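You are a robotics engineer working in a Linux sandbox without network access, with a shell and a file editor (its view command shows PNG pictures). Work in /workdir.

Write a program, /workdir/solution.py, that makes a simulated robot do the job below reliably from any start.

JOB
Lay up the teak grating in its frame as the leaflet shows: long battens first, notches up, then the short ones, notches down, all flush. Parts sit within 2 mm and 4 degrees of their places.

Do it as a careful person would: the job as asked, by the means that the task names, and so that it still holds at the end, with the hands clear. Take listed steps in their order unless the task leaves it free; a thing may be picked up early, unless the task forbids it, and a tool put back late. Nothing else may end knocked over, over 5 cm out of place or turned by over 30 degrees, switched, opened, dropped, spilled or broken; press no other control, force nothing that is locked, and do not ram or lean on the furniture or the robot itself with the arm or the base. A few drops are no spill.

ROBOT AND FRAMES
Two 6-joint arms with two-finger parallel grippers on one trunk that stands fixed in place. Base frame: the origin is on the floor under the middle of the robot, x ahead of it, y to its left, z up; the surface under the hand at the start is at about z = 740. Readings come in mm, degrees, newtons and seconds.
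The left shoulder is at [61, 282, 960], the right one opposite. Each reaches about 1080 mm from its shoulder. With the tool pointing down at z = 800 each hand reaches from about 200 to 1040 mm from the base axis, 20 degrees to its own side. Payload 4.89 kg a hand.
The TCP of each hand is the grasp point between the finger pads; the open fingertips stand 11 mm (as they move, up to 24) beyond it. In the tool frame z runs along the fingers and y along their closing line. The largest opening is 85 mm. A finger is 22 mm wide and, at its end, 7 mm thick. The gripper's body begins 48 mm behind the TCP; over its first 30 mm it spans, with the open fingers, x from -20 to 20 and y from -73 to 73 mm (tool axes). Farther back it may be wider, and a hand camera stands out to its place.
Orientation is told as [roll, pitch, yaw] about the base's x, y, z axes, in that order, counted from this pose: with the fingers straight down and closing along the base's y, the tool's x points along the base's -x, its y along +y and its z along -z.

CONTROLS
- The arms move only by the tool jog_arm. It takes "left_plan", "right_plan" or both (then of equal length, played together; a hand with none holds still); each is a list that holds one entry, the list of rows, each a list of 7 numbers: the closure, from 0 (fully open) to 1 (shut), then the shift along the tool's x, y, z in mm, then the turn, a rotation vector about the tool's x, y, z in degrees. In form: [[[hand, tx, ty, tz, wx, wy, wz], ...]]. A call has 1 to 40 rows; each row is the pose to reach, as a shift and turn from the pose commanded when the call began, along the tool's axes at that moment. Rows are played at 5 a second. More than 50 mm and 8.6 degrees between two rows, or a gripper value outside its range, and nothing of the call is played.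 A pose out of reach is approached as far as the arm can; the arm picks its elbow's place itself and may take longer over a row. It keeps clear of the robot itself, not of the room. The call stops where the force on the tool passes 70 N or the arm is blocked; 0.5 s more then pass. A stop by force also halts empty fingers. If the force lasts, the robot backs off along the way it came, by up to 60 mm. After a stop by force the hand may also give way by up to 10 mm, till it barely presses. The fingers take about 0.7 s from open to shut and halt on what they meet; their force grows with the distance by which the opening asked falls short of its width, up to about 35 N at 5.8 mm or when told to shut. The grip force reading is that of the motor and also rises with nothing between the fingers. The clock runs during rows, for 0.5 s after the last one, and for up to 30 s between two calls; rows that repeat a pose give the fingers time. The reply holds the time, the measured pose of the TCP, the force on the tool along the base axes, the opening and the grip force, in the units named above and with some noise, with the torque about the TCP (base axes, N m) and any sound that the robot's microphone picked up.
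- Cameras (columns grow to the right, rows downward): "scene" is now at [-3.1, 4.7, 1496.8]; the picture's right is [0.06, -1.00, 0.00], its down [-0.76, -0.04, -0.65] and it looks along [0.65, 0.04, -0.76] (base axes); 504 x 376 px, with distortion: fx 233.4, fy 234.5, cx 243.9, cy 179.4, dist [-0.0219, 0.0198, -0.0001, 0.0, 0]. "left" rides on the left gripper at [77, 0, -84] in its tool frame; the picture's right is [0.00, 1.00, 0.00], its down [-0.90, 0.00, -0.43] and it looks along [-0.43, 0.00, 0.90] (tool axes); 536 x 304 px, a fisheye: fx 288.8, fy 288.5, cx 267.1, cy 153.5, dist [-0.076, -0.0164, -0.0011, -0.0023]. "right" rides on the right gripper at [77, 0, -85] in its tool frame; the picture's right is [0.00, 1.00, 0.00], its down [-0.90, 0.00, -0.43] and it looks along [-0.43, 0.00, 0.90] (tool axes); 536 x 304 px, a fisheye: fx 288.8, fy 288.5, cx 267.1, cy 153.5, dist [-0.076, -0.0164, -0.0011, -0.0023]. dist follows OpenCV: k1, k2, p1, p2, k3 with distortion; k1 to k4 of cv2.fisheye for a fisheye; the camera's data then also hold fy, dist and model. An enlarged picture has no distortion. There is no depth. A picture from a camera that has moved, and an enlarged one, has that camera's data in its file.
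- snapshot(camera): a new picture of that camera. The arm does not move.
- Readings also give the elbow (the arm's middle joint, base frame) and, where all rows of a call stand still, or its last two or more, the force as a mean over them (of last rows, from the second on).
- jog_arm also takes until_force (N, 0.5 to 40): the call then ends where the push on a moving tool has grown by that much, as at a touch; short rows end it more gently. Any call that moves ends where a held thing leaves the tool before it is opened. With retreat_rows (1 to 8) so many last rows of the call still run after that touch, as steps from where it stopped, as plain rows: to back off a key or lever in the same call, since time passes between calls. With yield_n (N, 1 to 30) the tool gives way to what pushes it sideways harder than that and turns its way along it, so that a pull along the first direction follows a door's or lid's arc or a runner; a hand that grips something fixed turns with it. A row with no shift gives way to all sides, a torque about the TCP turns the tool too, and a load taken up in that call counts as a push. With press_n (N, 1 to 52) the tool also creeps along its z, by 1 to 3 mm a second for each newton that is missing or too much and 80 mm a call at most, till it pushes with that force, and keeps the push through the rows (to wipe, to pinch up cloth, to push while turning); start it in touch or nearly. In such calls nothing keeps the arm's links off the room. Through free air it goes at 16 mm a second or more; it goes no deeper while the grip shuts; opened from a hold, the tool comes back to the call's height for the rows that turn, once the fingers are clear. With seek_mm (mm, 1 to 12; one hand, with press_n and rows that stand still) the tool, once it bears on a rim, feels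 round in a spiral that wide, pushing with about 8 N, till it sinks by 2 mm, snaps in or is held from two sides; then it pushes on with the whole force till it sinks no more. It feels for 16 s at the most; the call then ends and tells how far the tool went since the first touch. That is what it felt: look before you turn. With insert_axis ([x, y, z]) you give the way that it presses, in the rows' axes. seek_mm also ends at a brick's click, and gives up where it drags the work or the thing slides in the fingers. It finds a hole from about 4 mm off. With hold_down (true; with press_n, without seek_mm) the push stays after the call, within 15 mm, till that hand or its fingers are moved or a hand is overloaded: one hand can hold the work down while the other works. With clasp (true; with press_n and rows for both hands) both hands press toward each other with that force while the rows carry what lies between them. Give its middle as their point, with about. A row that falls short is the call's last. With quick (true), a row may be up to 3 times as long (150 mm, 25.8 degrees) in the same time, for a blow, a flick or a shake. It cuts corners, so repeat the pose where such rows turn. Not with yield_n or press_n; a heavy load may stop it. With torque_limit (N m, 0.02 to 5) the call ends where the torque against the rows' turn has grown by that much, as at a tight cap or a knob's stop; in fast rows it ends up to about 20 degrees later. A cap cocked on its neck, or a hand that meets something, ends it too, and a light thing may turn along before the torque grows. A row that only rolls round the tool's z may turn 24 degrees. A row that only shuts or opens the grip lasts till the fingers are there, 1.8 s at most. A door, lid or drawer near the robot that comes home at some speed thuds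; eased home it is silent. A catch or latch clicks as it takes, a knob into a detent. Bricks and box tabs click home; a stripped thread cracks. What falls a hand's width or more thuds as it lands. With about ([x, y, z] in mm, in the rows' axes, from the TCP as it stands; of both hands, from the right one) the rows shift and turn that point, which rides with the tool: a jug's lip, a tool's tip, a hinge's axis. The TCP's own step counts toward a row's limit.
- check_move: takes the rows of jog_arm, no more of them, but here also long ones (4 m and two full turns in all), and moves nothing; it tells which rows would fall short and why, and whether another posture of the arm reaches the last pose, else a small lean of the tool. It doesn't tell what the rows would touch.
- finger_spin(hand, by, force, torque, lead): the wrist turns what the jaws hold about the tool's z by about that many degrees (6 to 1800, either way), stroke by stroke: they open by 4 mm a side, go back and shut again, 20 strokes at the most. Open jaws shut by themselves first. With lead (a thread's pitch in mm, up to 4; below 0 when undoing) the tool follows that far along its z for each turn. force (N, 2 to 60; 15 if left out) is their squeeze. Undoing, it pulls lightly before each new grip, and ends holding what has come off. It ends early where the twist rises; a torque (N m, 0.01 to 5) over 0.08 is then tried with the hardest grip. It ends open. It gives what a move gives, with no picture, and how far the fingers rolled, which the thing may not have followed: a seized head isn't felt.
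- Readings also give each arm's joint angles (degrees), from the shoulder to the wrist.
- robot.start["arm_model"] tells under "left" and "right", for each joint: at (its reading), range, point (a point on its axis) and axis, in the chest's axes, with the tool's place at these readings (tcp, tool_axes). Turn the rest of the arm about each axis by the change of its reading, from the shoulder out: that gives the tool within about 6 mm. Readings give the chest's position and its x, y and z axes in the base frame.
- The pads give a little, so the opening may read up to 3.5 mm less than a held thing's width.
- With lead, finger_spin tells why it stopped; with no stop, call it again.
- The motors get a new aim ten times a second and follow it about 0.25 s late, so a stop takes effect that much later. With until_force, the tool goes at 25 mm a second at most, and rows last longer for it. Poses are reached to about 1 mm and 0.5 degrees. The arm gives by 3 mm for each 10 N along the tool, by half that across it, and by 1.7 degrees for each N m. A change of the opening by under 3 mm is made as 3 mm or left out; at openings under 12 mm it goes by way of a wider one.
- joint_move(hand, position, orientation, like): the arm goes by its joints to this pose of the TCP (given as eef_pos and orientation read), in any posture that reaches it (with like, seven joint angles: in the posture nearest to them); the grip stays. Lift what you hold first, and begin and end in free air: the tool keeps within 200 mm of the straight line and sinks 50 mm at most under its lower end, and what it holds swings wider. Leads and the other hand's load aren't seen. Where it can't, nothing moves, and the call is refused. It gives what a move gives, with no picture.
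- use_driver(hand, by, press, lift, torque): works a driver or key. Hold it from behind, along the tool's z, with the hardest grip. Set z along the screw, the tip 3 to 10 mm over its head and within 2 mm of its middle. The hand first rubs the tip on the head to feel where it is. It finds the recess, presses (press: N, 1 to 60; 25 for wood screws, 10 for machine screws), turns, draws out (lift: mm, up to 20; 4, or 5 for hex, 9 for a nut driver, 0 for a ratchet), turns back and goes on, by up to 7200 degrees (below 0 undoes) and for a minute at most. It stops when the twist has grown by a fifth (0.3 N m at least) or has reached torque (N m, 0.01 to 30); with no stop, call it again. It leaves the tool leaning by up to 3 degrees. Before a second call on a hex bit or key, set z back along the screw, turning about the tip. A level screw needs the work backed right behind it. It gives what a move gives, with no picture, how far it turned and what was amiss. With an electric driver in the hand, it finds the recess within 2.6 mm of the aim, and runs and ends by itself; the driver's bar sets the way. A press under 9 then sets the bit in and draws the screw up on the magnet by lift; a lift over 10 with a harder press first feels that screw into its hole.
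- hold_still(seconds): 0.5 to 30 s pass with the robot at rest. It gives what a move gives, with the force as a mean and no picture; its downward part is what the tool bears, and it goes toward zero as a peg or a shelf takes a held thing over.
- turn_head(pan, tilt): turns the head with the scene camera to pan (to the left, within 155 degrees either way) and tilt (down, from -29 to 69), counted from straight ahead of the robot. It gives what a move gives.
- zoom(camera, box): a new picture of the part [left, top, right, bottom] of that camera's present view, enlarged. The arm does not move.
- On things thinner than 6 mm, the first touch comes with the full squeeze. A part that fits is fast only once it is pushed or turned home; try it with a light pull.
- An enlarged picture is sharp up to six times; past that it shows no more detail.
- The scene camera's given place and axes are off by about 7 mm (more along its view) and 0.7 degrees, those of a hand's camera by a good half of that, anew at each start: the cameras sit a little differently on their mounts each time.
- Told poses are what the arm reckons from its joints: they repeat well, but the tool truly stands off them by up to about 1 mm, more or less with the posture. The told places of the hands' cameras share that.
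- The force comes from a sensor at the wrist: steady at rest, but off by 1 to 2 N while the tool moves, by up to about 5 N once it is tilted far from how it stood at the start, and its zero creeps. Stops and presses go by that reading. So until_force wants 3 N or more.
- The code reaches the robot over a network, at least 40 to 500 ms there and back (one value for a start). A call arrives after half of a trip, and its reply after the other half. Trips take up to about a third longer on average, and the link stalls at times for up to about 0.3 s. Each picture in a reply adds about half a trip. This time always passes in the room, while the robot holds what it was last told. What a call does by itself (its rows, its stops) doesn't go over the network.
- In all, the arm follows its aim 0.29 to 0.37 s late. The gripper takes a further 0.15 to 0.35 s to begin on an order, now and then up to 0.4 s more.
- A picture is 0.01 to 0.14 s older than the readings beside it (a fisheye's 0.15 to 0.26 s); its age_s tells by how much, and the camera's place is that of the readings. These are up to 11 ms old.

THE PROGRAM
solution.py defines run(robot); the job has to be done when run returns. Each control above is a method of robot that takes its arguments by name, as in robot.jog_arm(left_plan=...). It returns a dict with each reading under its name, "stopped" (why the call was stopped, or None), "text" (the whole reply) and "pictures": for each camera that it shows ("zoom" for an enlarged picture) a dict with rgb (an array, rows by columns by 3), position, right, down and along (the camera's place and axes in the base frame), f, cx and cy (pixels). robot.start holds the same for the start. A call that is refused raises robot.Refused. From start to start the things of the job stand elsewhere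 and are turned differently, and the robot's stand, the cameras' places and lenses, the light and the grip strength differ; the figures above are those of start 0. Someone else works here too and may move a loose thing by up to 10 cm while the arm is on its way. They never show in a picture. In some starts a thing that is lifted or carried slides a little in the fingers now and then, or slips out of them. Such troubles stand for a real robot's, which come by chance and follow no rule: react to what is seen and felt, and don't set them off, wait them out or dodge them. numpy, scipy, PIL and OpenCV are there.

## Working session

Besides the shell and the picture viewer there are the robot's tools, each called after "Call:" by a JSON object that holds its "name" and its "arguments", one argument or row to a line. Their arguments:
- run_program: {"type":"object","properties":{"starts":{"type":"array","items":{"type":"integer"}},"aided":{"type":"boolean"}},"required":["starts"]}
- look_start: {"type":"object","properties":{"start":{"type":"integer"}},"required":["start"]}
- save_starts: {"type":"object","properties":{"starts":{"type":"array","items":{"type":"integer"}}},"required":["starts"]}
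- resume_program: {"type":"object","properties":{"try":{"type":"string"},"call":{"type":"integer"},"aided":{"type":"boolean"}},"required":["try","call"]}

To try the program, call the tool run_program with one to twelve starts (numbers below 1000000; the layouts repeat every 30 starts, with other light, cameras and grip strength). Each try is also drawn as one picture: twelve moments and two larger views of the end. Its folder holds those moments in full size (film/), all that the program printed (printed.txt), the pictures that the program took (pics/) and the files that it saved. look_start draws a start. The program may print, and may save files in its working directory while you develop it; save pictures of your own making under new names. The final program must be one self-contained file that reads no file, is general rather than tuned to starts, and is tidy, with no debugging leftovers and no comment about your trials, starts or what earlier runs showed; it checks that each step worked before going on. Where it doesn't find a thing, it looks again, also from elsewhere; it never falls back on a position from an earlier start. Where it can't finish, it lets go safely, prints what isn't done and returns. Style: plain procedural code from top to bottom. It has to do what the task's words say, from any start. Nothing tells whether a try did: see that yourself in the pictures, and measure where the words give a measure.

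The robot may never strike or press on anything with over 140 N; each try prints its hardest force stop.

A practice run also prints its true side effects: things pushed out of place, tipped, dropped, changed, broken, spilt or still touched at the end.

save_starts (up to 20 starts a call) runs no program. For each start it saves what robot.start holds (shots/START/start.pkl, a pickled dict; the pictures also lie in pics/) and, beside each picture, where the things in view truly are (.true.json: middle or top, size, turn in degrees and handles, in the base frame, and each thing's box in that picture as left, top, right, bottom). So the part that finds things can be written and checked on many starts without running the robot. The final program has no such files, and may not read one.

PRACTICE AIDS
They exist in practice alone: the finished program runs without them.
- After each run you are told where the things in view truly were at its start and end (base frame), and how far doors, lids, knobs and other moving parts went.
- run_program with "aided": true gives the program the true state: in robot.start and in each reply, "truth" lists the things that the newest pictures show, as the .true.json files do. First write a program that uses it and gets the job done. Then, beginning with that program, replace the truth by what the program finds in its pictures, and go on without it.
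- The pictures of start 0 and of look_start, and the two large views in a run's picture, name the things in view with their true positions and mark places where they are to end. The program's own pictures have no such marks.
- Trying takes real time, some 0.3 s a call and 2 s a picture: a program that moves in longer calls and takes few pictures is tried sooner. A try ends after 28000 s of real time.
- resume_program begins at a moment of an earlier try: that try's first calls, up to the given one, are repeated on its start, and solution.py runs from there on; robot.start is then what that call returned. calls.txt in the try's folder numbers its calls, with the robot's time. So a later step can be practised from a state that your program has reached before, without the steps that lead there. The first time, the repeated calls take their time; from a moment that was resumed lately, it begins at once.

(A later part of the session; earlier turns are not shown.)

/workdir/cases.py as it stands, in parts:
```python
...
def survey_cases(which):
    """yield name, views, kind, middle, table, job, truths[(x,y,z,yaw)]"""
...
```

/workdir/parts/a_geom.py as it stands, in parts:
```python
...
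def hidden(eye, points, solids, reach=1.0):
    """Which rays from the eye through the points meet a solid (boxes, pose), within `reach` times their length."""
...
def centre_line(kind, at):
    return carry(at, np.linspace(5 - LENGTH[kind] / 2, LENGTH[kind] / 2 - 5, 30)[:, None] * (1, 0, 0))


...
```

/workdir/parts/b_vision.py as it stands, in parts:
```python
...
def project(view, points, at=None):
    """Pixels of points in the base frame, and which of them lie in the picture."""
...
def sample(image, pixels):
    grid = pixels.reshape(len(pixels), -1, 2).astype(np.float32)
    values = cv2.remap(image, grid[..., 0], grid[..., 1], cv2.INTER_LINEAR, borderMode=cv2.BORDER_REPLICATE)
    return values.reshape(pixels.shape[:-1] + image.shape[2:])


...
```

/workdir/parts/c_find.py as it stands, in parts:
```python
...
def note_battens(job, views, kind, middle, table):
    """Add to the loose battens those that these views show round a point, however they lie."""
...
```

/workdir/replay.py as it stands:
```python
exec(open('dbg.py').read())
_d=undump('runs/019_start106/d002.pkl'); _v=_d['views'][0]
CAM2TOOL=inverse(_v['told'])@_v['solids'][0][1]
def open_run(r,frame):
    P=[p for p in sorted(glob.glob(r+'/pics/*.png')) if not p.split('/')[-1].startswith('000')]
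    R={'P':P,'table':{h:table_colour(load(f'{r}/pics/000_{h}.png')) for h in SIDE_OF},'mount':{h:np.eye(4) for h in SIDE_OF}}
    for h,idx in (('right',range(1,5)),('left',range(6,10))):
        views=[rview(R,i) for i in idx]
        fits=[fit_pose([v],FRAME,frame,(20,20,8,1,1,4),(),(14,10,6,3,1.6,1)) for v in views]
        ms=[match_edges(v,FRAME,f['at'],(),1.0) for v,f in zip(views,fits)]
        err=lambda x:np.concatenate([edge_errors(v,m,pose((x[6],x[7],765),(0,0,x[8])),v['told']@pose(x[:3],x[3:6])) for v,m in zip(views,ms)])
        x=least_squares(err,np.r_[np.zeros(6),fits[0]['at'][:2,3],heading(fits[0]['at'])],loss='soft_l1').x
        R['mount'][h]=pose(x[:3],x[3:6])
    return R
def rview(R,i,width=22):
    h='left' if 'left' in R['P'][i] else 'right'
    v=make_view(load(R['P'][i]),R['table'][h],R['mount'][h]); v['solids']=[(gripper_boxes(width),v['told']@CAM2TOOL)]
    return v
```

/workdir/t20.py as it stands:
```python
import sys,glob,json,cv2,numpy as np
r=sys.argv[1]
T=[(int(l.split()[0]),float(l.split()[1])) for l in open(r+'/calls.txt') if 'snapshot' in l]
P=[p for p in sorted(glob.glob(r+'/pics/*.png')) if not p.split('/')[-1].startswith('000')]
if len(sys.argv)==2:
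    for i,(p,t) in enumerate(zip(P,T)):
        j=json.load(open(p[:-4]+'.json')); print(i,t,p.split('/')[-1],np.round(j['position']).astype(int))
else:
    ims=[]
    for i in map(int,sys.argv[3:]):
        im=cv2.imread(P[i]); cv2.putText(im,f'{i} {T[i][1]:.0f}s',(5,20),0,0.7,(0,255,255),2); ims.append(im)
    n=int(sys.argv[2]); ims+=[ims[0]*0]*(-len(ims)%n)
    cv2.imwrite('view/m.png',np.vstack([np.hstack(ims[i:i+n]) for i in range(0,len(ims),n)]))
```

```bash
cd /workdir && grep -v "TRUE  off" /tmp/b.txt; echo; grep "TRUE  off" /tmp/b.txt | awk '{print $3,$6,$7,$8,$10}' | sort -k2,2n | head -8; echo;  grep "TRUE  off" /tmp/b.txt | awk '{print $3,$6,$7,$8,$10}' | sort -k3,3n | head -8; echo; grep "TRUE  off" /tmp/b.txt | awk '{print $3,$6,$7,$8,$10}' | sort -k4,4n | head -5;  grep "TRUE  off" /tmp/b.txt | awk '{print $3,$10}' | sort | uniq -c | tr '\n' ' '
```

```text
021_start104:d001 4 long FALSE off 0.84 0.67  764 pale 0.61 [ 467. -160.  746.] 10 t 2  [565.   7.  72.]
021_start104:d001 5 MISS [615.02 245.15 747.9 ] [120.62   3.52   5.  ]
021_start104:d001 6 MISS [609.62 242.09 747.9 ] [123.19   2.13   5.  ]
021_start104:d005 2 long TRUE  on 0.76 0.87  887 pale 0.00 [488.  75. 766.] 88 t 0 askew [1. 1. 1.]
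021_start104:d005 3 long FALSE off 0.82 0.56  732 pale 0.62 [ 467. -160.  745.] 11 t 2  [236.  26.  78.]
021_start104:d012 0 long TRUE  on 0.77 0.77  900 pale 0.00 [562.  48. 763.] 91 t 0  [0. 1. 0.]
021_start104:d012 1 long FALSE off 0.88 0.31  356 pale 0.00 [357. 531. 745.] 90 t 2  [452. 100.   1.]
021_start104:d020 2 short TRUE  on 0.62 0.54  312 pale 0.99 [508. 115. 774.] 179 t 3 askew [0. 3. 0.]
021_start104:d022 2 short TRUE  on 0.61 0.56  307 pale 0.99 [508. 115. 773.] 178 t 3 askew [0. 2. 1.]
021_start104:d029 1 short TRUE  on 0.52 0.77  246 pale 0.92 [509.  35. 767.] -1 t 0 askew [0. 0. 0.]
021_start104:d030 0 short TRUE  on 0.69 0.76  425 pale 0.88 [509.  34. 766.] -1 t 0 askew [0. 2. 0.]
021_start104:d032 1 short TRUE  on 0.60 0.86  311 pale 0.95 [509.  35. 767.] -1 t 0 askew [0. 0. 0.]
021_start104:d034 1 short TRUE  on 0.56 0.87  255 pale 0.94 [509.  35. 767.] -1 t 0 askew [0. 0. 0.]
021_start104:d036 1 short TRUE  on 0.59 0.83  297 pale 0.94 [509.  35. 767.] -1 t 0 askew [0. 0. 0.]
021_start104:d038 1 short TRUE  on 0.59 0.83  288 pale 0.96 [509.  35. 767.] -1 t 0 askew [0. 0. 0.]
021_start104:d040 1 short TRUE  on 0.55 0.87  252 pale 0.93 [509.  35. 767.] -1 t 0 askew [0. 0. 0.]
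021_start104:d042 1 short TRUE  on 0.60 0.77  299 pale 0.92 [509.  35. 768.] -1 t 0 askew [0. 1. 0.]
020_start113:d008 2 long TRUE  on 0.85 0.92  927 pale 0.00 [566. 205. 770.] 132 t 0  [0. 2. 1.]
020_start113:d026 2 short TRUE  on 0.78 0.68  564 pale 0.73 [549. 214. 773.] 58 t 0  [2. 2. 0.]
020_start113:d033 0 short TRUE  on 0.74 0.63  535 pale 1.00 [606. -14. 765.] 79 t 0  [2. 2. 0.]
020_start113:d033 2 MISS [601.09 -15.33 760.9 ] [4.21 7.4  5.  ]

short 0.80 0.70 590 1.00
long 0.81 0.86 852 0.00
long 0.82 0.84 591 0.00
long 0.82 0.90 752 0.00
long 0.83 0.90 609 0.00
short 0.83 0.83 438 0.85
short 0.84 0.71 633 1.00
short 0.84 0.92 448 0.82

short 0.86 0.69 731 1.00
short 0.80 0.70 590 1.00
short 0.84 0.71 633 1.00
short 0.85 0.76 728 0.83
short 0.87 0.77 681 0.86
short 0.88 0.78 696 0.98
long 0.87 0.83 951 0.00
short 0.83 0.83 438 0.85

short 0.83 0.83 438 0.85
short 0.84 0.92 448 0.82
short 0.85 0.94 453 0.85
short 0.80 0.70 590 1.00
long 0.82 0.84 591 0.00
     15 long 0.00       1 long 0.01       1 short 0.78       1 short 0.82       1 short 0.83       2 short 0.85       1 short 0.86       2 short 0.91       1 short 0.93       2 short 0.98       9 short 0.99      10 short 1.00 
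```

```bash
cd /workdir && cat > t23.py <<'EOF'
exec(open('cases.py').read())
QUIET=True
for r in sys.argv[1:]:
    done=set()
    for name,views,kind,middle,table,job,truths in survey_cases([r]):
        if kind in done: continue
        done.add(kind)
        note_battens(job,views,kind,middle,table); out=[]
        for b in job['loose']:
            line=centre_line(kind,b['at'])
            out.append(np.concatenate([sample(v['pale'],p)[s&~hidden(v['at'][:3,3],line,v['solids'])] for v in views for p,s in [project(v,line)]]).mean())
        print(name,kind,np.array(out),flush=True)
EOF
(python t23.py runs/010* runs/012* runs/019* runs/021* > /tmp/a.txt 2>&1 & python t23.py runs/011* runs/018* runs/020* > /tmp/b.txt 2>&1; wait); cat /tmp/a.txt /tmp/b.txt | sort -k2,2
```

```text
010_start61:d001 long [0.   0.   0.02 0.  ]
011_start62:d001 long [0. 0. 0. 0.]
012_start65:d001 long [0. 0. 0. 0.]
012_start67:d001 long [0.01 0.   0.   0.  ]
012_start76:d001 long [0.   0.01 0.04 0.  ]
012_start83:d001 long [0.01 0.   0.   0.  ]
018_start63:d001 long [0.03 0.   0.   0.  ]
018_start68:d001 long [0.03 0.   0.   0.  ]
018_start78:d001 long [0. 0. 0. 0.]
018_start82:d001 long [0.02 0.   0.   0.  ]
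018_start87:d001 long [0.01 0.   0.   0.  ]
018_start89:d001 long [0. 0. 0. 0.]
019_start106:d001 long [0.   0.   0.02 0.  ]
019_start91:d001 long [0.01 0.   0.   0.  ]
019_start95:d001 long [0.02 0.   0.   0.  ]
020_start106:d001 long [0.   0.01 0.   0.  ]
020_start113:d001 long [0. 0. 0. 0.]
020_start97:d001 long [0.02 0.01 0.   0.  ]
021_start100:d001 long [0.04 0.01 0.01 0.01]
021_start104:d001 long [0.   0.01 0.   0.  ]
011_start62:d021 short [1.   0.98 0.97 0.85 0.69]
012_start65:d011 short [1.   1.   1.   0.93 0.81]
012_start67:d017 short [1.   1.   1.   0.98 0.97]
012_start76:d013 short [1.   1.   1.   1.   0.98]
012_start83:d014 short [1.   1.   1.   0.98 0.98]
018_start63:d015 short [1.   1.   1.   0.99 0.93]
018_start68:d013 short [1.   1.   0.99 0.96 1.  ]
018_start78:d011 short [1.   0.98 0.98 0.84 0.8 ]
018_start82:d013 short [1.   1.   1.   1.   0.96]
018_start87:d011 short [1.   1.   1.   0.99 0.99]
018_start89:d011 short [0.98 0.97 0.95 0.76 0.6 ]
019_start91:d011 short [0.99 0.99 0.99 0.9  0.83]
019_start95:d022 short [1.   1.   1.   0.95 0.82]
020_start106:d026 short [1.   1.   1.   0.97 0.97]
020_start113:d016 short [1.   1.   1.   0.91 0.83]
020_start97:d020 short [1.   1.   1.   0.97 0.94]
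021_start100:d018 short [1. 1. 1. 1. 1.]
021_start104:d016 short [1.   0.99 0.99 0.95 0.86]
```

```bash
cd /workdir && python t20.py runs/022_start131 | sed -n '11,210p' | awk '{printf "%s %s %s%s%s %s | ", $1,$3,$5,$6,$7,$8; if(NR%5==0) print ""}' | sed 's/.png//g; s/[0-9]*_//g; s/\.[0-9])//g'
```

```text
10 55 [552180 1200] | 11 57 [382180 1200] | 12 60 [383479 1200] | 13 62 [552480 1200] | 14 69 [513562936]  | 
15 71 [593554895]  | 16 118 [42421964]  | 17 120 [430101924]  | 18 125 [552178 1200] | 19 127 [382178 1200] | 
20 130 [382479 1200] | 21 132 [552478 1200] | 22 139 [34827958]  | 23 141 [355107918]  | 24 154 [521277884]  | 
25 187 [450565937]  | 26 189 [530566897]  | 27 202 [562273885]  | 28 235 [645538937]  | 29 237 [724542896]  | 
30 249 [602270884]  | 31 283 [580575936]  | 32 285 [661574895]  | 33 297 [642267885]  | 34 331 [425109 1161] | 
35 331 [425109 1161] | 36 338 [55238 1200] | 37 340 [38239 1200] | 38 343 [382-261 1202] | 39 345 [552-261 1201] | 
40 352 [401-48942]  | 41 354 [406-128 902] | 42 357 [55237 1201] | 43 360 [38236 1202] | 44 363 [382-262 1201] | 
45 365 [552-262 1202] | 46 371 [488-243 942] | 47 373 [488-164 903] | 48 386 [432199892]  | 49 419 [516-135 942] | 
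50 421 [521-215 902] | 51 434 [429160893]  | 52 473 [360-52943]  | 53 475 [366-132 904] | 54 478 [55338 1202] | 
55 481 [38238 1202] | 56 484 [382-262 1201] | 57 486 [553-262 1201] | 58 494 [405-203 942] | 59 496 [412-283 902] | 
60 509 [426119892]  | 61 544 [606-503 942] | 62 546 [686-500 902] | 63 562 [42280892]  | 64 594 [400-48943]  | 
65 596 [406-129 903] | 66 600 [55538 1202] | 67 602 [38438 1202] | 68 605 [385-262 1202] | 69 607 [555-262 1201] | 
70 615 [421-47942]  | 71 617 [427-128 902] | 72 630 [44037892]  | 73 645 [55338 1201] | 74 647 [38338 1201] | 
75 650 [384-262 1202] | 76 652 [554-262 1202] | 77 660 [360-50941]  | 78 662 [366-131 902] | 79 666 [55337 1201] | 
80 668 [38437 1202] | 81 671 [383-262 1202] | 82 673 [553-262 1201] | 83 679 [400-48943]  | 84 681 [405-128 903] | 
85 684 [55338 1201] | 86 687 [38338 1201] | 87 690 [383-262 1201] | 88 692 [554-262 1201] | 89 697 [480-42942]  | 
90 699 [485-123 902] | 91 718 [419-46944]  | 92 720 [424-126 904] | 93 733 [43937892]  | 94 749 [55439 1200] | 
95 751 [38438 1201] | 96 754 [384-262 1202] | 97 756 [555-262 1202] | 98 764 [360-49942]  | 99 766 [364-129 902] | 
100 769 [55437 1201] | 101 772 [38437 1201] | 102 775 [383-262 1202] | 103 777 [553-262 1202] | 104 782 [520-40942]  | 
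105 784 [524-120 902] | 106 803 [399-46944]  | 107 805 [404-126 904] | 108 809 [55237 1202] | 109 811 [38236 1202] | 
110 814 [383-263 1201] | 111 816 [554-263 1201] | 112 824 [478-42942]  | 113 826 [483-122 902] | 114 846 [418-43943]  | 
115 848 [422-123 903] | 116 859 [43938892]  | 117 875 [55538 1200] | 118 877 [38538 1202] | 119 880 [385-262 1202] | 
120 882 [556-262 1201] | 121 887 [360-45943]  | 122 889 [363-125 903] | 123 893 [55438 1201] | 124 895 [38437 1202] | 
125 898 [384-262 1202] | 126 900 [554-262 1202] | 127 905 [520-38942]  | 128 907 [524-119 903] | 129 926 [400-41945]  | 
130 928 [404-122 905] | 131 940 [42039893]  | 132 973 [425109 1163] | 133 974 [425108 1163] | 
```

```bash
cd /workdir && ls && wc -l parts/* solution.py && cat parts/a_geom.py parts/b_vision.py
```

```text
build.py
cases.py
cfg.py
chk.py
common.py
dbg.py
debug.py
drop.py
drop2.py
ed.py
exp1.py
exp2.py
exp3.py
final_v2.py
final_v3.py
geo.py
layouts.txt
log004.pkl
mont.py
old
parts
pics
replay.py
runs
shots
show.sh
solution.py
start0
t1.py
t10.py
t11.py
t12.py
t13.py
t14.py
t15.py
t16.py
t17.py
t18.py
t19.py
t2.py
t20.py
t21.py
t22.py
t23.py
t3.py
t4.py
t5.py
t6.py
t7.py
t8.py
t9.py
view
   242 parts/a_geom.py
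   146 parts/b_vision.py
   191 parts/c_find.py
   171 parts/d_motion.py
   433 parts/e_job.py
  1156 solution.py
  2339 total
"""Lay up the teak grating: the long battens with the notches up, then the short ones with the notches down.

The frame and the battens are found by fitting their edges to pictures. Each batten is looked at closely, taken,
seen again in the fingers over its lane, felt into its pockets and pressed flush. After any mishap the loose battens
are looked for anew. Lengths are in mm, angles in degrees, and poses are 4 x 4 matrices in the base frame.
"""
from itertools import product

import cv2
import numpy as np
from scipy.ndimage import gaussian_filter1d
from scipy.optimize import least_squares
from scipy.spatial.transform import Rotation

# Measures of the parts, in mm.
SIDE = 16.0
LENGTH = {"long": 248.0, "short": 208.0}
LANES = {"long": (-60.0, -20.0, 20.0, 60.0), "short": (-80.0, -40.0, 0.0, 40.0, 80.0)}
NOTCHES = {"long": LANES["short"], "short": LANES["long"]}
NOTCH = 16.5
PITCH = 40.0
FRAME_HALF = (138.0, 118.0)
RAIL = 26.0
FRAME_HEIGHT = 22.0
POCKET = 12.5
MAT = 3.0
TABLE = 740.0

# The plan in which parts are searched for: mm a cell, and cells from its middle to its edge.
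GRID = 3.0
PLAN = 150

# Measures of the arms, in mm: the left shoulder's upright axis, the stretched arm, and the wrist out and down.
SHOULDER = np.array([60.0, 420.0, 960.0])
ARM = 817.0
WRIST = (100.0, 242.0)

# Measures of the gripper, in mm.
OPENING = 85.0
FINGER_TIP = 24.0
GIVE = 0.45
HAND_DOWN = np.diag([-1.0, 1.0, -1.0])
SIDE_OF = {"left": 1, "right": -1}
OTHER = {"left": "right", "right": "left"}
HAND_FOR = {"long": "left", "short": "right"}

# How battens are held, in mm: the opening before the grip, how far from the middle, and how deep.
# Offsets under zero only serve to move a batten to where it can be taken properly.
STRADDLE = 22.0
OFFSETS = {"long": (60.0, 100.0, 20.0, -20.0, -60.0, -100.0), "short": (40.0, 80.0, 20.0, -40.0, -80.0)}
DEPTH = {"long": 13.0, "short": 7.5}

# How far, in mm, a held batten is drawn out from over its lane, for the camera to see its end.
SHOWN = 28.0


# ---------------------------------------------------------------- poses

def pose(shift=(0, 0, 0), turn=(0, 0, 0)):
    """A 4 x 4 pose from a shift (mm) and a rotation vector (degrees)."""
    m = np.eye(4)
    m[:3, :3] = Rotation.from_rotvec(np.radians(turn)).as_matrix()
    m[:3, 3] = shift
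    return m


def parts_of(m):
    """Shift and rotation vector of a pose, as six numbers."""
    return np.r_[m[:3, 3], np.degrees(Rotation.from_matrix(m[:3, :3]).as_rotvec())]


def inverse(m):
    return np.linalg.inv(m)


def carry(m, points):
    """Points of a part, with the part at this pose."""
    return points @ m[:3, :3].T + m[:3, 3]


def heading(m):
    return np.degrees(np.arctan2(m[1, 0], m[0, 0]))


def wrap(angle, period=360.0):
    return (angle + period / 2) % period - period / 2


def raised(m, height):
    return pose((0, 0, height)) @ m


def flat(m, height):
    """The same place and heading, level at this height."""
    return pose((m[0, 3], m[1, 3], height), (0, 0, heading(m)))


def facing(m, yaw):
    """A part's pose, or the same end for end, whichever heads nearer to this yaw."""
    return m if abs(wrap(heading(m) - yaw)) <= 90 else m @ pose(turn=(0, 0, 180))


def unrolled(m):
    """A bar's pose without its roll about its own length, and that roll."""
    roll = Rotation.from_matrix(m[:3, :3]).as_euler("xyz", degrees=True)[0]
    return m @ pose(turn=(-roll, 0, 0)), roll


def hand_pose(position, yaw=0.0, pitch=0.0, roll=0.0):
    """A tool's pose from its position and its orientation as the robot tells it."""
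    m = pose(position)
    m[:3, :3] = Rotation.from_euler("xyz", [roll, pitch, yaw], degrees=True).as_matrix() @ HAND_DOWN
    return m


def spare_reach(hand, at):
    """How many mm farther from its shoulder than this pose a hand that points down could go."""
    x, y, z = at[:3, 3] - SHOULDER * (1, SIDE_OF[hand], 1)
    return np.sqrt(ARM ** 2 - (z + WRIST[1]) ** 2) + WRIST[0] - np.hypot(x, y)


def within_reach(hand, at):
    """This pose, drawn toward the hand's shoulder as far as is needed to reach it easily."""
    inward = (SHOULDER * (1, SIDE_OF[hand], 1) - at[:3, 3]) * (1, 1, 0)
    return pose(inward / np.linalg.norm(inward) * max(0, 15 - spare_reach(hand, at))) @ at


# ---------------------------------------------------------------- shapes

def lands(half, notches):
    """The stretches of a bar that are left between its notches."""
    cuts = [-half] + [c + s * NOTCH / 2 for c in notches for s in (-1, 1)] + [half]
    return list(zip(cuts[::2], cuts[1::2]))


def batten_boxes(kind, turns):
    """A batten about its middle, x along it, rolled by so many quarter turns from the way up that it is laid."""
    half, h = LENGTH[kind] / 2, SIDE / 2
    back, teeth = ((-h, 0), (0, h)) if kind == "long" else ((0, h), (-h, 0))
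    boxes = [[(-half, -h, back[0]), (half, h, back[1])]]
    boxes += [[(a, -h, teeth[0]), (b, h, teeth[1])] for a, b in lands(half, NOTCHES[kind])]
    return np.sort(carry(pose(turn=(90 * turns, 0, 0)), np.array(boxes)).round(6), 1)


def frame_boxes():
    """The frame about the middle of its top face, x along the long battens."""
    boxes = []
    for axis, kind in enumerate(("long", "short")):
        outer, reach = FRAME_HALF[axis], FRAME_HALF[1 - axis]
        inner = outer - RAIL
        pieces = [((inner + POCKET, outer), (-reach, reach), (-FRAME_HEIGHT, 0)),
                  ((inner, inner + POCKET), (-reach, reach), (-FRAME_HEIGHT, -SIDE))]
        pieces += [((inner, inner + POCKET), span, (-SIDE, 0)) for span in lands(reach, LANES[kind])]
        for across, along, up in pieces:
            for side in (across, (-across[1], -across[0])):
                boxes.append(np.array([side, along, up] if axis == 0 else [along, side, up]).T)
    return np.array(boxes, float)


def gripper_boxes(width):
    """Generous boxes round the fingers and their links, in the tool's axes."""
    tip = FINGER_TIP - 13.0 * (width / OPENING) ** 3
    boxes = []
    for x, y, z in (((-13, 13), (width / 2, width / 2 + 11), (-60, tip + 2)),
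                    ((-17, 17), (width / 2, width / 2 + 24), (-60, tip - 18)),
                    ((-23, 23), (width / 2 - 3, 78), (-90, tip - 33))):
        boxes += [np.array([x, y, z]).T, np.array([x, (-y[1], -y[0]), z]).T]
    return np.array(boxes, float)


def inside(boxes, points):
    """Which of these points lie in any of the boxes."""
    return ((points[:, None] >= boxes[:, 0]) & (points[:, None] <= boxes[:, 1])).all(2).any(1)


def make_shape(boxes, step):
    """Boxes, and points along the outer edges of their union with the two faces that meet there."""
    rows, axes = [], np.eye(3)
    for box in boxes:
        for k in range(3):
            i, j = (k + 1) % 3, (k + 2) % 3
            size = box[1, k] - box[0, k]
            for along in np.linspace(box[0, k] + 2, box[1, k] - 2, max(2, int(round(size / step)))):
                for a in (0, 1):
                    for b in (0, 1):
                        point = axes[k] * along + axes[i] * box[a, i] + axes[j] * box[b, j]
                        rows.append([point, axes[k], axes[i] * (2 * a - 1), axes[j] * (2 * b - 1)])
    point, tangent, one, two = np.array(rows).transpose(1, 0, 2)
    keep = np.ones(len(point), bool)
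    for a, b in ((1, 1), (1, -1), (-1, 1)):
        keep &= ~inside(boxes, point + 0.1 * (a * one + b * two))
    return {"boxes": boxes, "point": point[keep], "tangent": tangent[keep], "one": one[keep], "two": two[keep]}


FRAME = make_shape(frame_boxes(), 4.0)
BATTEN = {kind: [make_shape(batten_boxes(kind, turns), 3.0) for turns in range(4)] for kind in LENGTH}
PLACES = {"long": [pose((0, lane, -SIDE / 2)) for lane in LANES["long"]],
          "short": [pose((lane, 0, -SIDE / 2), (0, 0, 90)) for lane in LANES["short"]]}


def bulk(boxes):
    """One box round all of these."""
    return np.array([[boxes[:, 0].min(0), boxes[:, 1].max(0)]])


def crossing(start, rays, box, reach):
    """Which rays meet a box within `reach` times their length."""
    a, b = (box - start)[:, :, None] / rays
    enter, leave = np.minimum(a, b).max(0), np.maximum(a, b).min(0)
    return (enter <= leave) & (enter < reach) & (leave > 0)


def hidden(eye, points, solids, reach=1.0):
    """Which rays from the eye through the points meet a solid (boxes, pose), within `reach` times their length."""
    hit = np.zeros(len(points), bool)
    for boxes, at in solids:
        start, rays = (eye - at[:3, 3]) @ at[:3, :3], at[:3, :3].T @ (points - eye).T + 1e-9
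        near = np.flatnonzero(crossing(start, rays, bulk(boxes)[0], reach))
        rays = rays.take(near, 1)
        for box in boxes if len(near) else ():
            hit[near] |= crossing(start, rays, box, reach)
    return hit


def clearance(points, solids):
    """How near the nearest of these points comes to a solid, or to the space under it."""
    room = 100.0
    for boxes, at in solids:
        local = carry(inverse(at), points)[:, None]
        outside = np.maximum(np.maximum(local - boxes[:, 1], (boxes[:, 0] - local) * (1, 1, 0)), 0)
        room = min(room, np.linalg.norm(outside, axis=2).min())
    return room


def centre_line(kind, at):
    return carry(at, np.linspace(5 - LENGTH[kind] / 2, LENGTH[kind] / 2 - 5, 30)[:, None] * (1, 0, 0))


def same_place(one, two, within):
    """Whether two bars lie within so many mm of each other across them, and five times that along them."""
    gap = inverse(one) @ two
    return abs(gap[0, 3]) < 5 * within and abs(gap[1, 3]) + 100 * abs(gap[1, 0]) < within

# ---------------------------------------------------------------- pictures

def softened(picture, blur):
    return cv2.GaussianBlur(picture["rgb"].astype(np.float32), (0, 0), blur)


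def warmth_of(rgb):
    """How much redder than blue colours are."""
    return (rgb[..., 0] - rgb[..., 2]) / (rgb.sum(-1) + 30)


def table_colour(picture):
    """The colour that a camera gives to the blue table top, the coolest large thing in sight."""
    rgb = softened(picture, 0.7)
    warmth = warmth_of(rgb)
    low, high = np.percentile(warmth, (3, 14))
    return rgb[(warmth >= low) & (warmth <= high)].mean(0)


def make_view(picture, table, mount=np.eye(4), solids=()):
    """A picture with its camera's pose, what of the robot blocks it, its wood, and the pale wood of short battens."""
    told = pose(picture["position"])
    u, _, v = np.linalg.svd(np.array([picture["right"], picture["down"], picture["along"]]).T)
    told[:3, :3] = u @ v
    warmth = warmth_of(softened(picture, 0.7)) - warmth_of(table)
    red, green, blue = np.moveaxis(softened(picture, 1.0) * np.float32((0.62, 0.8, 1.0)) / table, 2, 0)
    hue = (green - blue) / np.maximum(red - blue, 0.03)
    return {"picture": picture, "told": told, "at": told @ mount, "rgb": picture["rgb"].astype(np.float32),
            "solids": list(solids), "warmth": warmth, "wood": np.clip((warmth - 0.13) / 0.08, 0, 1),
            "pale": np.clip((hue - 0.47) / 0.05, 0, 1) * np.clip((warmth - 0.16) / 0.05, 0, 1)}


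def project(view, points, at=None):
    """Pixels of points in the base frame, and which of them lie in the picture."""
    picture = view["picture"]
    c = carry(inverse(view["at"] if at is None else at), points)
    depth = np.maximum(c[:, 2], 1e-3)
    xy = c[:, :2] / depth[:, None]
    r = np.maximum(np.hypot(*xy.T), 1e-9)
    k = picture.get("dist")
    if picture.get("model") == "fisheye":
        t = np.arctan(r)
        xy = xy * (t * (1 + k[0] * t ** 2 + k[1] * t ** 4 + k[2] * t ** 6 + k[3] * t ** 8) / r)[:, None]
    elif k is not None:
        xy = xy * (1 + k[0] * r ** 2 + k[1] * r ** 4)[:, None]
    pixels = xy * (picture["f"], picture.get("fy", picture["f"])) + (picture["cx"] - 0.5, picture["cy"] - 0.5)
    height, width = view["wood"].shape
    seen = (c[:, 2] > 10) & (r < 1.65) & ((pixels > 2) & (pixels < (width - 3, height - 3))).all(1)
    return pixels, seen


def sample(image, pixels):
    grid = pixels.reshape(len(pixels), -1, 2).astype(np.float32)
    values = cv2.remap(image, grid[..., 0], grid[..., 1], cv2.INTER_LINEAR, borderMode=cv2.BORDER_REPLICATE)
    return values.reshape(pixels.shape[:-1] + image.shape[2:])


def visible_edges(view, shape, at, others):
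    """The edge points of a part that a view shows; those against a background without wood are its outline."""
    eye = view["at"][:3, 3]
    points = carry(at, shape["point"])
    one, two = shape["one"] @ at[:3, :3].T, shape["two"] @ at[:3, :3].T
    sight = eye - points
    sight /= np.linalg.norm(sight, axis=1)[:, None]
    fronts = np.c_[(one * sight).sum(1), (two * sight).sum(1)]
    pixels, seen = project(view, points)
    crease = fronts.min(1) > 0
    grazed = (np.hypot(*fronts.T) <= 0.35) | (crease & (fronts.min(1) < 0.15))
    index = np.flatnonzero(seen & (fronts.max(1) > 0) & ~grazed)
    wood = [(shape["boxes"], at)] + list(others)
    lifted = (points + 0.05 * (one + two))[index]
    index = index[~hidden(eye, lifted, wood + view["solids"])]
    points, pixels, sight = points[index], pixels[index], sight[index]
    tangent = shape["tangent"][index] @ at[:3, :3].T
    out = np.cross(tangent, sight)
    out *= (np.sign((out * (one + two)[index]).sum(1)) / np.maximum(np.linalg.norm(out, axis=1), 1e-6))[:, None]
    along = project(view, points + tangent)[0] - pixels
    normal = along[:, ::-1] * (-1, 1) / np.maximum(np.hypot(*along.T), 1e-6)[:, None]
    scale = ((project(view, points + out)[0] - pixels) * normal).sum(1)
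    outline = ~crease[index] & ~hidden(eye, points + 1.5 * out, wood + view["solids"], 5.0)
    lengthwise = project(view, points + at[:3, 0])[0] - pixels
    cross = np.abs((lengthwise * normal).sum(1)) > 0.7 * np.hypot(*lengthwise.T)
    return {"local": shape["point"][index], "cross": cross, "outline": outline,
            "pixel": pixels, "along": along, "normal": normal * np.sign(scale)[:, None],
            "scale": np.maximum(np.abs(scale), 1e-3)}


def match_edges(view, shape, at, others, reach):
    """For each visible edge point, the likeliest edge in the picture within `reach` mm of it (nan: none)."""
    edges = visible_edges(view, shape, at, others)
    if reach > 2:
        edges = {key: value[edges["outline"]] for key, value in edges.items()}
    count = len(edges["pixel"])
    if count == 0:
        return dict(edges, found=edges["pixel"], offset=np.zeros(0))
    span = np.maximum(reach * edges["scale"], 1.5)[:, None]
    steps = np.arange(-np.ceil(span.max()) - 3, np.ceil(span.max()) + 3.1, 0.5)
    grid = (edges["pixel"][:, None, None] + steps[:, None, None] * edges["normal"][:, None, None]
            + np.linspace(-1, 1, 3)[:, None] * edges["along"][:, None, None])
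    slope = 2 * gaussian_filter1d(sample(view["rgb"], grid).mean(2), 1.4, axis=1, order=1)
    strength = np.where(edges["outline"][:, None], slope[..., 2] - slope[..., 0], np.linalg.norm(slope, axis=2))
    peak = (strength >= np.roll(strength, 1, 1)) & (strength > np.roll(strength, -1, 1))
    peak &= (np.abs(steps) <= span) & (strength > 4)
    cooling = -gaussian_filter1d(sample(view["warmth"], grid).mean(2), 2.0, axis=1, order=1)
    peak &= ~edges["outline"][:, None] | (cooling > 0.004)
    merit = np.where(peak, np.sqrt(np.abs(strength)) * np.exp(-(steps / span) ** 2), 0)
    rows, best = np.arange(count), merit.argmax(1).clip(1, len(steps) - 2)
    a, b, c = (strength[rows, best + d] for d in (-1, 0, 1))
    shift = steps[best] + 0.25 * (a - c) / np.minimum(a - 2 * b + c, -1e-6)
    shift[merit.max(1) == 0] = np.nan
    return dict(edges, found=edges["pixel"] + shift[:, None] * edges["normal"], offset=shift / edges["scale"])


def edge_errors(view, match, at, camera=None):
    """How far, in pixels, the matched edges lie from those of the part at this pose."""
    pixels = project(view, carry(at, match["local"]), camera)[0]
    return np.nan_to_num(((pixels - match["found"]) * match["normal"]).sum(1))


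def judge(views, shape, at, others=()):
    """How well views bear a part out: the share of its edges that show, of those across it, and a total merit."""
    matches = [match_edges(view, shape, at, others, 1.0) for view in views]
    offset, scale, cross = (np.concatenate([match[key] for match in matches]) for key in ("offset", "scale", "cross"))
    shown = np.abs(offset) < np.maximum(0.6, 0.8 / scale)
    return {"at": at, "edges": shown.sum() / max(len(shown), 20), "cross": shown[cross].sum() / max(cross.sum(), 4),
            "merit": shown.sum() - 0.5 * (~shown).sum()}


def fit_pose(views, shape, guess, slack, others=(), reaches=(12, 8, 5, 3, 1.6, 1)):
    """Fit a part to views. `slack` tells how far it may lie from the guess in each of its six freedoms."""
    slack, x = np.array(slack, float), np.zeros(6)
    for reach in reaches:
        matches = [match_edges(view, shape, guess @ pose(x[:3], x[3:]), others, reach) for view in views]
        if sum(np.isfinite(match["offset"]).sum() for match in matches) < 8:
            continue
        spread = np.maximum(0.25 * reach * np.concatenate([match["scale"] for match in matches]), 0.4)
        tries = [guess @ pose(t[:3], t[3:]) for t in [x, *(x + 0.01 * np.eye(6))]]
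        errors = np.hstack([[edge_errors(view, match, at) for at in tries] for view, match in zip(views, matches)])
        slope, error = ((errors[1:] - errors[0]) / spread).T / 0.01, errors[0] / spread
        for _ in range(6):
            weight = 0.3 / (1 + error ** 2) ** (2 if reach < 2 else 1)
            step = np.linalg.solve(slope.T @ (weight[:, None] * slope) + np.diag(slack ** -2.0),
                                   slope.T @ (weight * error) + x / slack ** 2)
            x, error = x - step, error - slope @ step
    return judge(views, shape, guess @ pose(x[:3], x[3:]), others)
```

```bash
cd /workdir && cat parts/c_find.py
```

```text
# ---------------------------------------------------------------- searching pictures

def pattern(kind):
    """Patches (x, y, length, width) about a part's middle that show its wood, and patches round it that don't."""
    if kind == "frame":
        a, b = FRAME_HALF
        body = [(a - 11, 0, 12, 2 * b - 30), (0, b - 11, 2 * a - 30, 12)]
        around = [(a + 18, 0, 12, 2 * b), (0, b + 18, 2 * a, 12)]
    else:
        a = LENGTH[kind] / 2
        body = [(x, 0, 33, 9) for x in np.linspace(0, a - 20, 4)]
        around = [(a + 15, 0, 15, 9), (0, 18, 2 * a, 9)]
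    return [{(s * x, s * y, *size) for x, y, *size in half for s in (-1, 1)} for half in (body, around)]


def without_rim(plan):
    """A plan without the straight strips that are longer than two battens, such as the table's rim."""
    strips = cv2.HoughLinesP(np.uint8(plan > 0.4), 1, np.pi / 720, 100, None, 2.05 * LENGTH["long"] / GRID, 1)
    for strip in [] if strips is None else strips.reshape(-1, 2, 2):
        cv2.line(plan, *strip.tolist(), 0, 2)
    return plan


def strange_edges(view, parts):
    """How densely a view shows edges that aren't those of these parts (shape, pose)."""
    light = np.log(softened(view["picture"], 0.8)[..., 0] + 20)
    slope = np.hypot(cv2.Sobel(light, -1, 1, 0), cv2.Sobel(light, -1, 0, 1))
    known, solids = np.zeros_like(light), [(shape["boxes"], at) for shape, at in parts]
    for shape, at in parts:
        points = carry(at, shape["point"] + 0.05 * (shape["one"] + shape["two"]))
        pixels, seen = project(view, points)
        columns, rows = pixels[seen & ~hidden(view["at"][:3, 3], points, solids)].round().astype(int).T
        known[rows, columns] = 1
    strange = np.clip(3 * slope - 0.5, 0, 1) * (1 - cv2.dilate(known, np.ones((5, 5))))
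    return np.minimum(3 * cv2.GaussianBlur(strange, (0, 0), 2), 1)


def plans_of(views, kind, middle, known):
    """Two level plans round a point: where all views show wood, and how much of it may be a new part of this kind."""
    x, y = np.meshgrid(*[GRID * np.arange(-PLAN, PLAN + 1)] * 2)
    points = middle + np.stack([x, y, 0 * x], 2).reshape(-1, 3)
    wood, new, count = np.ones(x.shape), np.zeros(x.shape), np.zeros(x.shape)
    for view in views:
        eye = view["at"][:3, 3]
        pixels, seen = project(view, points)
        seen = (seen & ~hidden(eye, points, view["solids"])).reshape(x.shape)
        pixels = pixels.reshape(x.shape + (2,))
        brown, pale = sample(view["wood"], pixels), sample(view["pale"], pixels)
        free = [1 - cv2.dilate(hidden(eye, points, known.get(key, ()), 1.3).reshape(x.shape).astype(np.uint8), None)
                for key in ("dark", "pale")]
        if kind == "short":
            new += seen * free[1] * np.maximum(pale, 0.6 * free[0] * brown)
        elif kind == "long":
            new += seen * free[1] * brown * np.where(free[0], 1 - 0.4 * pale, sample(view["strange"], pixels))
        else:
            new += seen * brown * (1 - 0.4 * pale)
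        wood = np.where(seen, np.minimum(wood, brown), wood)
        count += seen
    return np.float32(wood * (count > 0)), without_rim(np.float32(new / np.maximum(count, 1)))


def patch_means(plan, patches):
    """For each patch, its mean over a plan with the part's middle at every cell."""
    sizes = {p[2:] for p in patches}
    means = {size: cv2.blur(plan, (int(size[0] / GRID) | 1, int(size[1] / GRID) | 1)) for size in sizes}
    return np.array([np.roll(means[p[2:]], (-round(p[1] / GRID), -round(p[0] / GRID)), (0, 1)) for p in patches])


def search(views, kind, middle, heights, known, count):
    """Level poses round a point at which a part of this kind may lie, the likeliest first."""
    peaks, (body, around) = [], pattern(kind)
    for height in heights:
        plans = plans_of(views, kind, np.r_[middle[:2], height], known)
        for angle in range(0, 180, 2):
            turn = cv2.getRotationMatrix2D((PLAN, PLAN), angle, 1)
            wood, new = (cv2.warpAffine(plan, turn, plan.shape) for plan in plans)
            contrast = patch_means(new, body).mean(0) - patch_means(new, around).mean(0)
            score = contrast * patch_means(wood, body).min(0)
            for row, column in np.argwhere((score > 0.08) & (score >= cv2.dilate(score, np.ones((7, 15))))):
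                shift = GRID * (column - PLAN), GRID * (row - PLAN), 0
                peaks.append((score[row, column], pose((*middle[:2], height), (0, 0, angle)) @ pose(shift)))
    places = []
    for score, at in sorted(peaks, key=lambda peak: -peak[0]):
        if len(places) < count and not any(same_place(at, other, 20) for other in places):
            places.append(at)
            log("      peak", round(score, 2), at[:3, 3], round(heading(at)))  #D
    return places


def free_lanes(job, kind):
    return [lane for lane in range(len(LANES[kind])) if lane not in job["laid"][kind]]


def grating(job, at=None, kinds=LENGTH):
    """The battens of these kinds that are laid, as solids, with the frame where it is known to be or at this pose."""
    at = job["frame"] if at is None else at
    return [(BATTEN[kind][0]["boxes"], at @ PLACES[kind][lane]) for kind in kinds for lane in job["laid"][kind]]


def fixed_wood(job, kinds=LENGTH):
    """The frame and the laid battens of these kinds, as solids."""
    return [(FRAME["boxes"], job["frame"])] + grating(job, kinds=kinds)


def frame_in(job, views, middle, top):
    """Note where the frame is, if these views show it round this point. Tells whether they do."""
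    for guess in search(views, "frame", middle, [top - FRAME_HEIGHT / 2], {}, 3):
        guess = facing(flat(guess, top), heading(job["frame"]))
        fit = fit_pose(views, FRAME, guess, (10, 10, 1, 0.3, 0.3, 3), grating(job, guess), (14, 10, 6, 3, 1.6))
        log("   frame_in", fit["at"][:3, 3], round(heading(fit["at"]), 1), round(fit["edges"], 2))  #D
        if fit["edges"] > 0.55:
            job["frame"] = flat(fit["at"], top)
            return True
    return False


def wood_at(view, points, solids=()):
    """How much like wood a view shows these points, leaving out those unseen or in line with these solids."""
    pixels, seen = project(view, points)
    seen &= ~hidden(view["at"][:3, 3], points, view["solids"] + list(solids), 1.5)
    return sample(view["wood"], pixels)[seen]


def can_lie(views, kind, at, others, table):
    """Whether a batten could lie so: not in the table or other wood, with wood at its ends, and not beyond them."""
    line = centre_line(kind, at)
    buried = max(inside(boxes, carry(inverse(m), line + (0, 0, 2))).sum() for boxes, m in others)
    if line[:, 2].min() < table + 3 or buried > 1:
        return False
    step = line[1] - line[0]
    ends = [np.concatenate([wood_at(view, end) for view in views]) for end in (line[:2], line[-2:])]
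    known = [(bulk(boxes) + [[-4], [4]], m) for boxes, m in others]
    beyond = [np.concatenate([wood_at(view, end, known) for view in views])
              for end in (line[:2] - 3 * step, line[-2:] + 3 * step)]
    goes_on = [wood.min() > 0.5 for wood in beyond if len(wood)]
    return max((wood < 0.5).sum() for wood in ends) <= len(views) / 2 and not (goes_on and all(goes_on))


def fit_batten(views, kind, guess, others, table):
    """Fit a batten to views; it may have rolled by quarter turns, or be wedged askew. Gives None if none fits."""
    def refit(at, turns, shift):
        fit = fit_pose(views, BATTEN[kind][turns], at @ pose((shift, 0, 0)), (3, 2, 2, 5, 1, 1), others, (2, 1.2))
        return dict(fit, turns=turns)

    fits = []
    for wedged in (0, 45):
        rolled = guess @ pose(turn=(wedged, 0, 0))
        rough = fit_pose(views, BATTEN[kind][0], rolled, (8, 6, 6, 5, 3, 3), others, (12, 8, 5, 3))
        for shift in (0, 4, -4, 8, -8, 12, -12, 16, -16, 20):
            if rough["at"][2, 3] > table + 3 and not any(min(fit["edges"], fit["cross"]) > 0.72 for fit in fits):
                fits += [refit(rough["at"], turns, shift) for turns in range(4)]
                log("         ", wedged, shift, [(round(f["merit"]), "%.2f %.2f" % (f["edges"], f["cross"])) for f in fits[-4:]]) if VERBOSE else 0  #D
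    if not fits:
        return None
    best = max(fits, key=lambda fit: fit["merit"])
    # The notches repeat, so the fit may be a whole notch off.
    fits = [best] + [refit(best["at"], best["turns"], shift) for shift in (-PITCH, PITCH)]
    for fit in sorted(fits, key=lambda fit: -fit["merit"]):
        log("      fit", fit["at"][:3, 3], angles_of(fit["at"] @ np.diag([-1, 1, -1, 1])), "turns", fit["turns"], "edges %.2f cross %.2f" % (fit["edges"], fit["cross"]), can_lie(views, kind, fit["at"], others, table))  #D
        if fit["edges"] > 0.45 and fit["cross"] > 0.25 and can_lie(views, kind, fit["at"], others, table):
            at, roll = unrolled(fit["at"])
            sure = fit["edges"] > 0.55 and fit["cross"] > 0.4
            _LAST[:] = [fit]  #D
            return {"at": at, "turns": fit["turns"], "askew": abs(roll) > 12, "sure": sure}
    return None


def solids_round(job, kind, batten=None):
    """All known wood but this batten."""
    bar = bulk(BATTEN[kind][0]["boxes"])
    return fixed_wood(job) + [(bar, other["at"]) for other in job["loose"] if other is not batten]


def unfound(job, kind):
    """How many battens of this kind are neither laid nor clearly seen."""
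    return len(free_lanes(job, kind)) - sum(batten["sure"] for batten in job["loose"])


def note_battens(job, views, kind, middle, table):
    """Add to the loose battens those that these views show round a point, however they lie."""
    known = {"dark": fixed_wood(job, ["long"]), "pale": grating(job, kinds=["short"])}
    parts = [(FRAME, job["frame"])] + [(BATTEN["long"][0], at) for _, at in grating(job, kinds=["long"])]
    views = [dict(view, strange=strange_edges(view, parts)) for view in views]
    for guess in search(views, kind, middle, table + SIDE / 2 + np.array([0, 13, 25]), known, unfound(job, kind) + 8):
        batten = fit_batten(views, kind, guess, solids_round(job, kind), table) if unfound(job, kind) > 0 else None
        if batten is not None:
            job["loose"].append(batten)
    if unfound(job, kind) == 0:
        job["loose"] = [batten for batten in job["loose"] if batten["sure"]]
```

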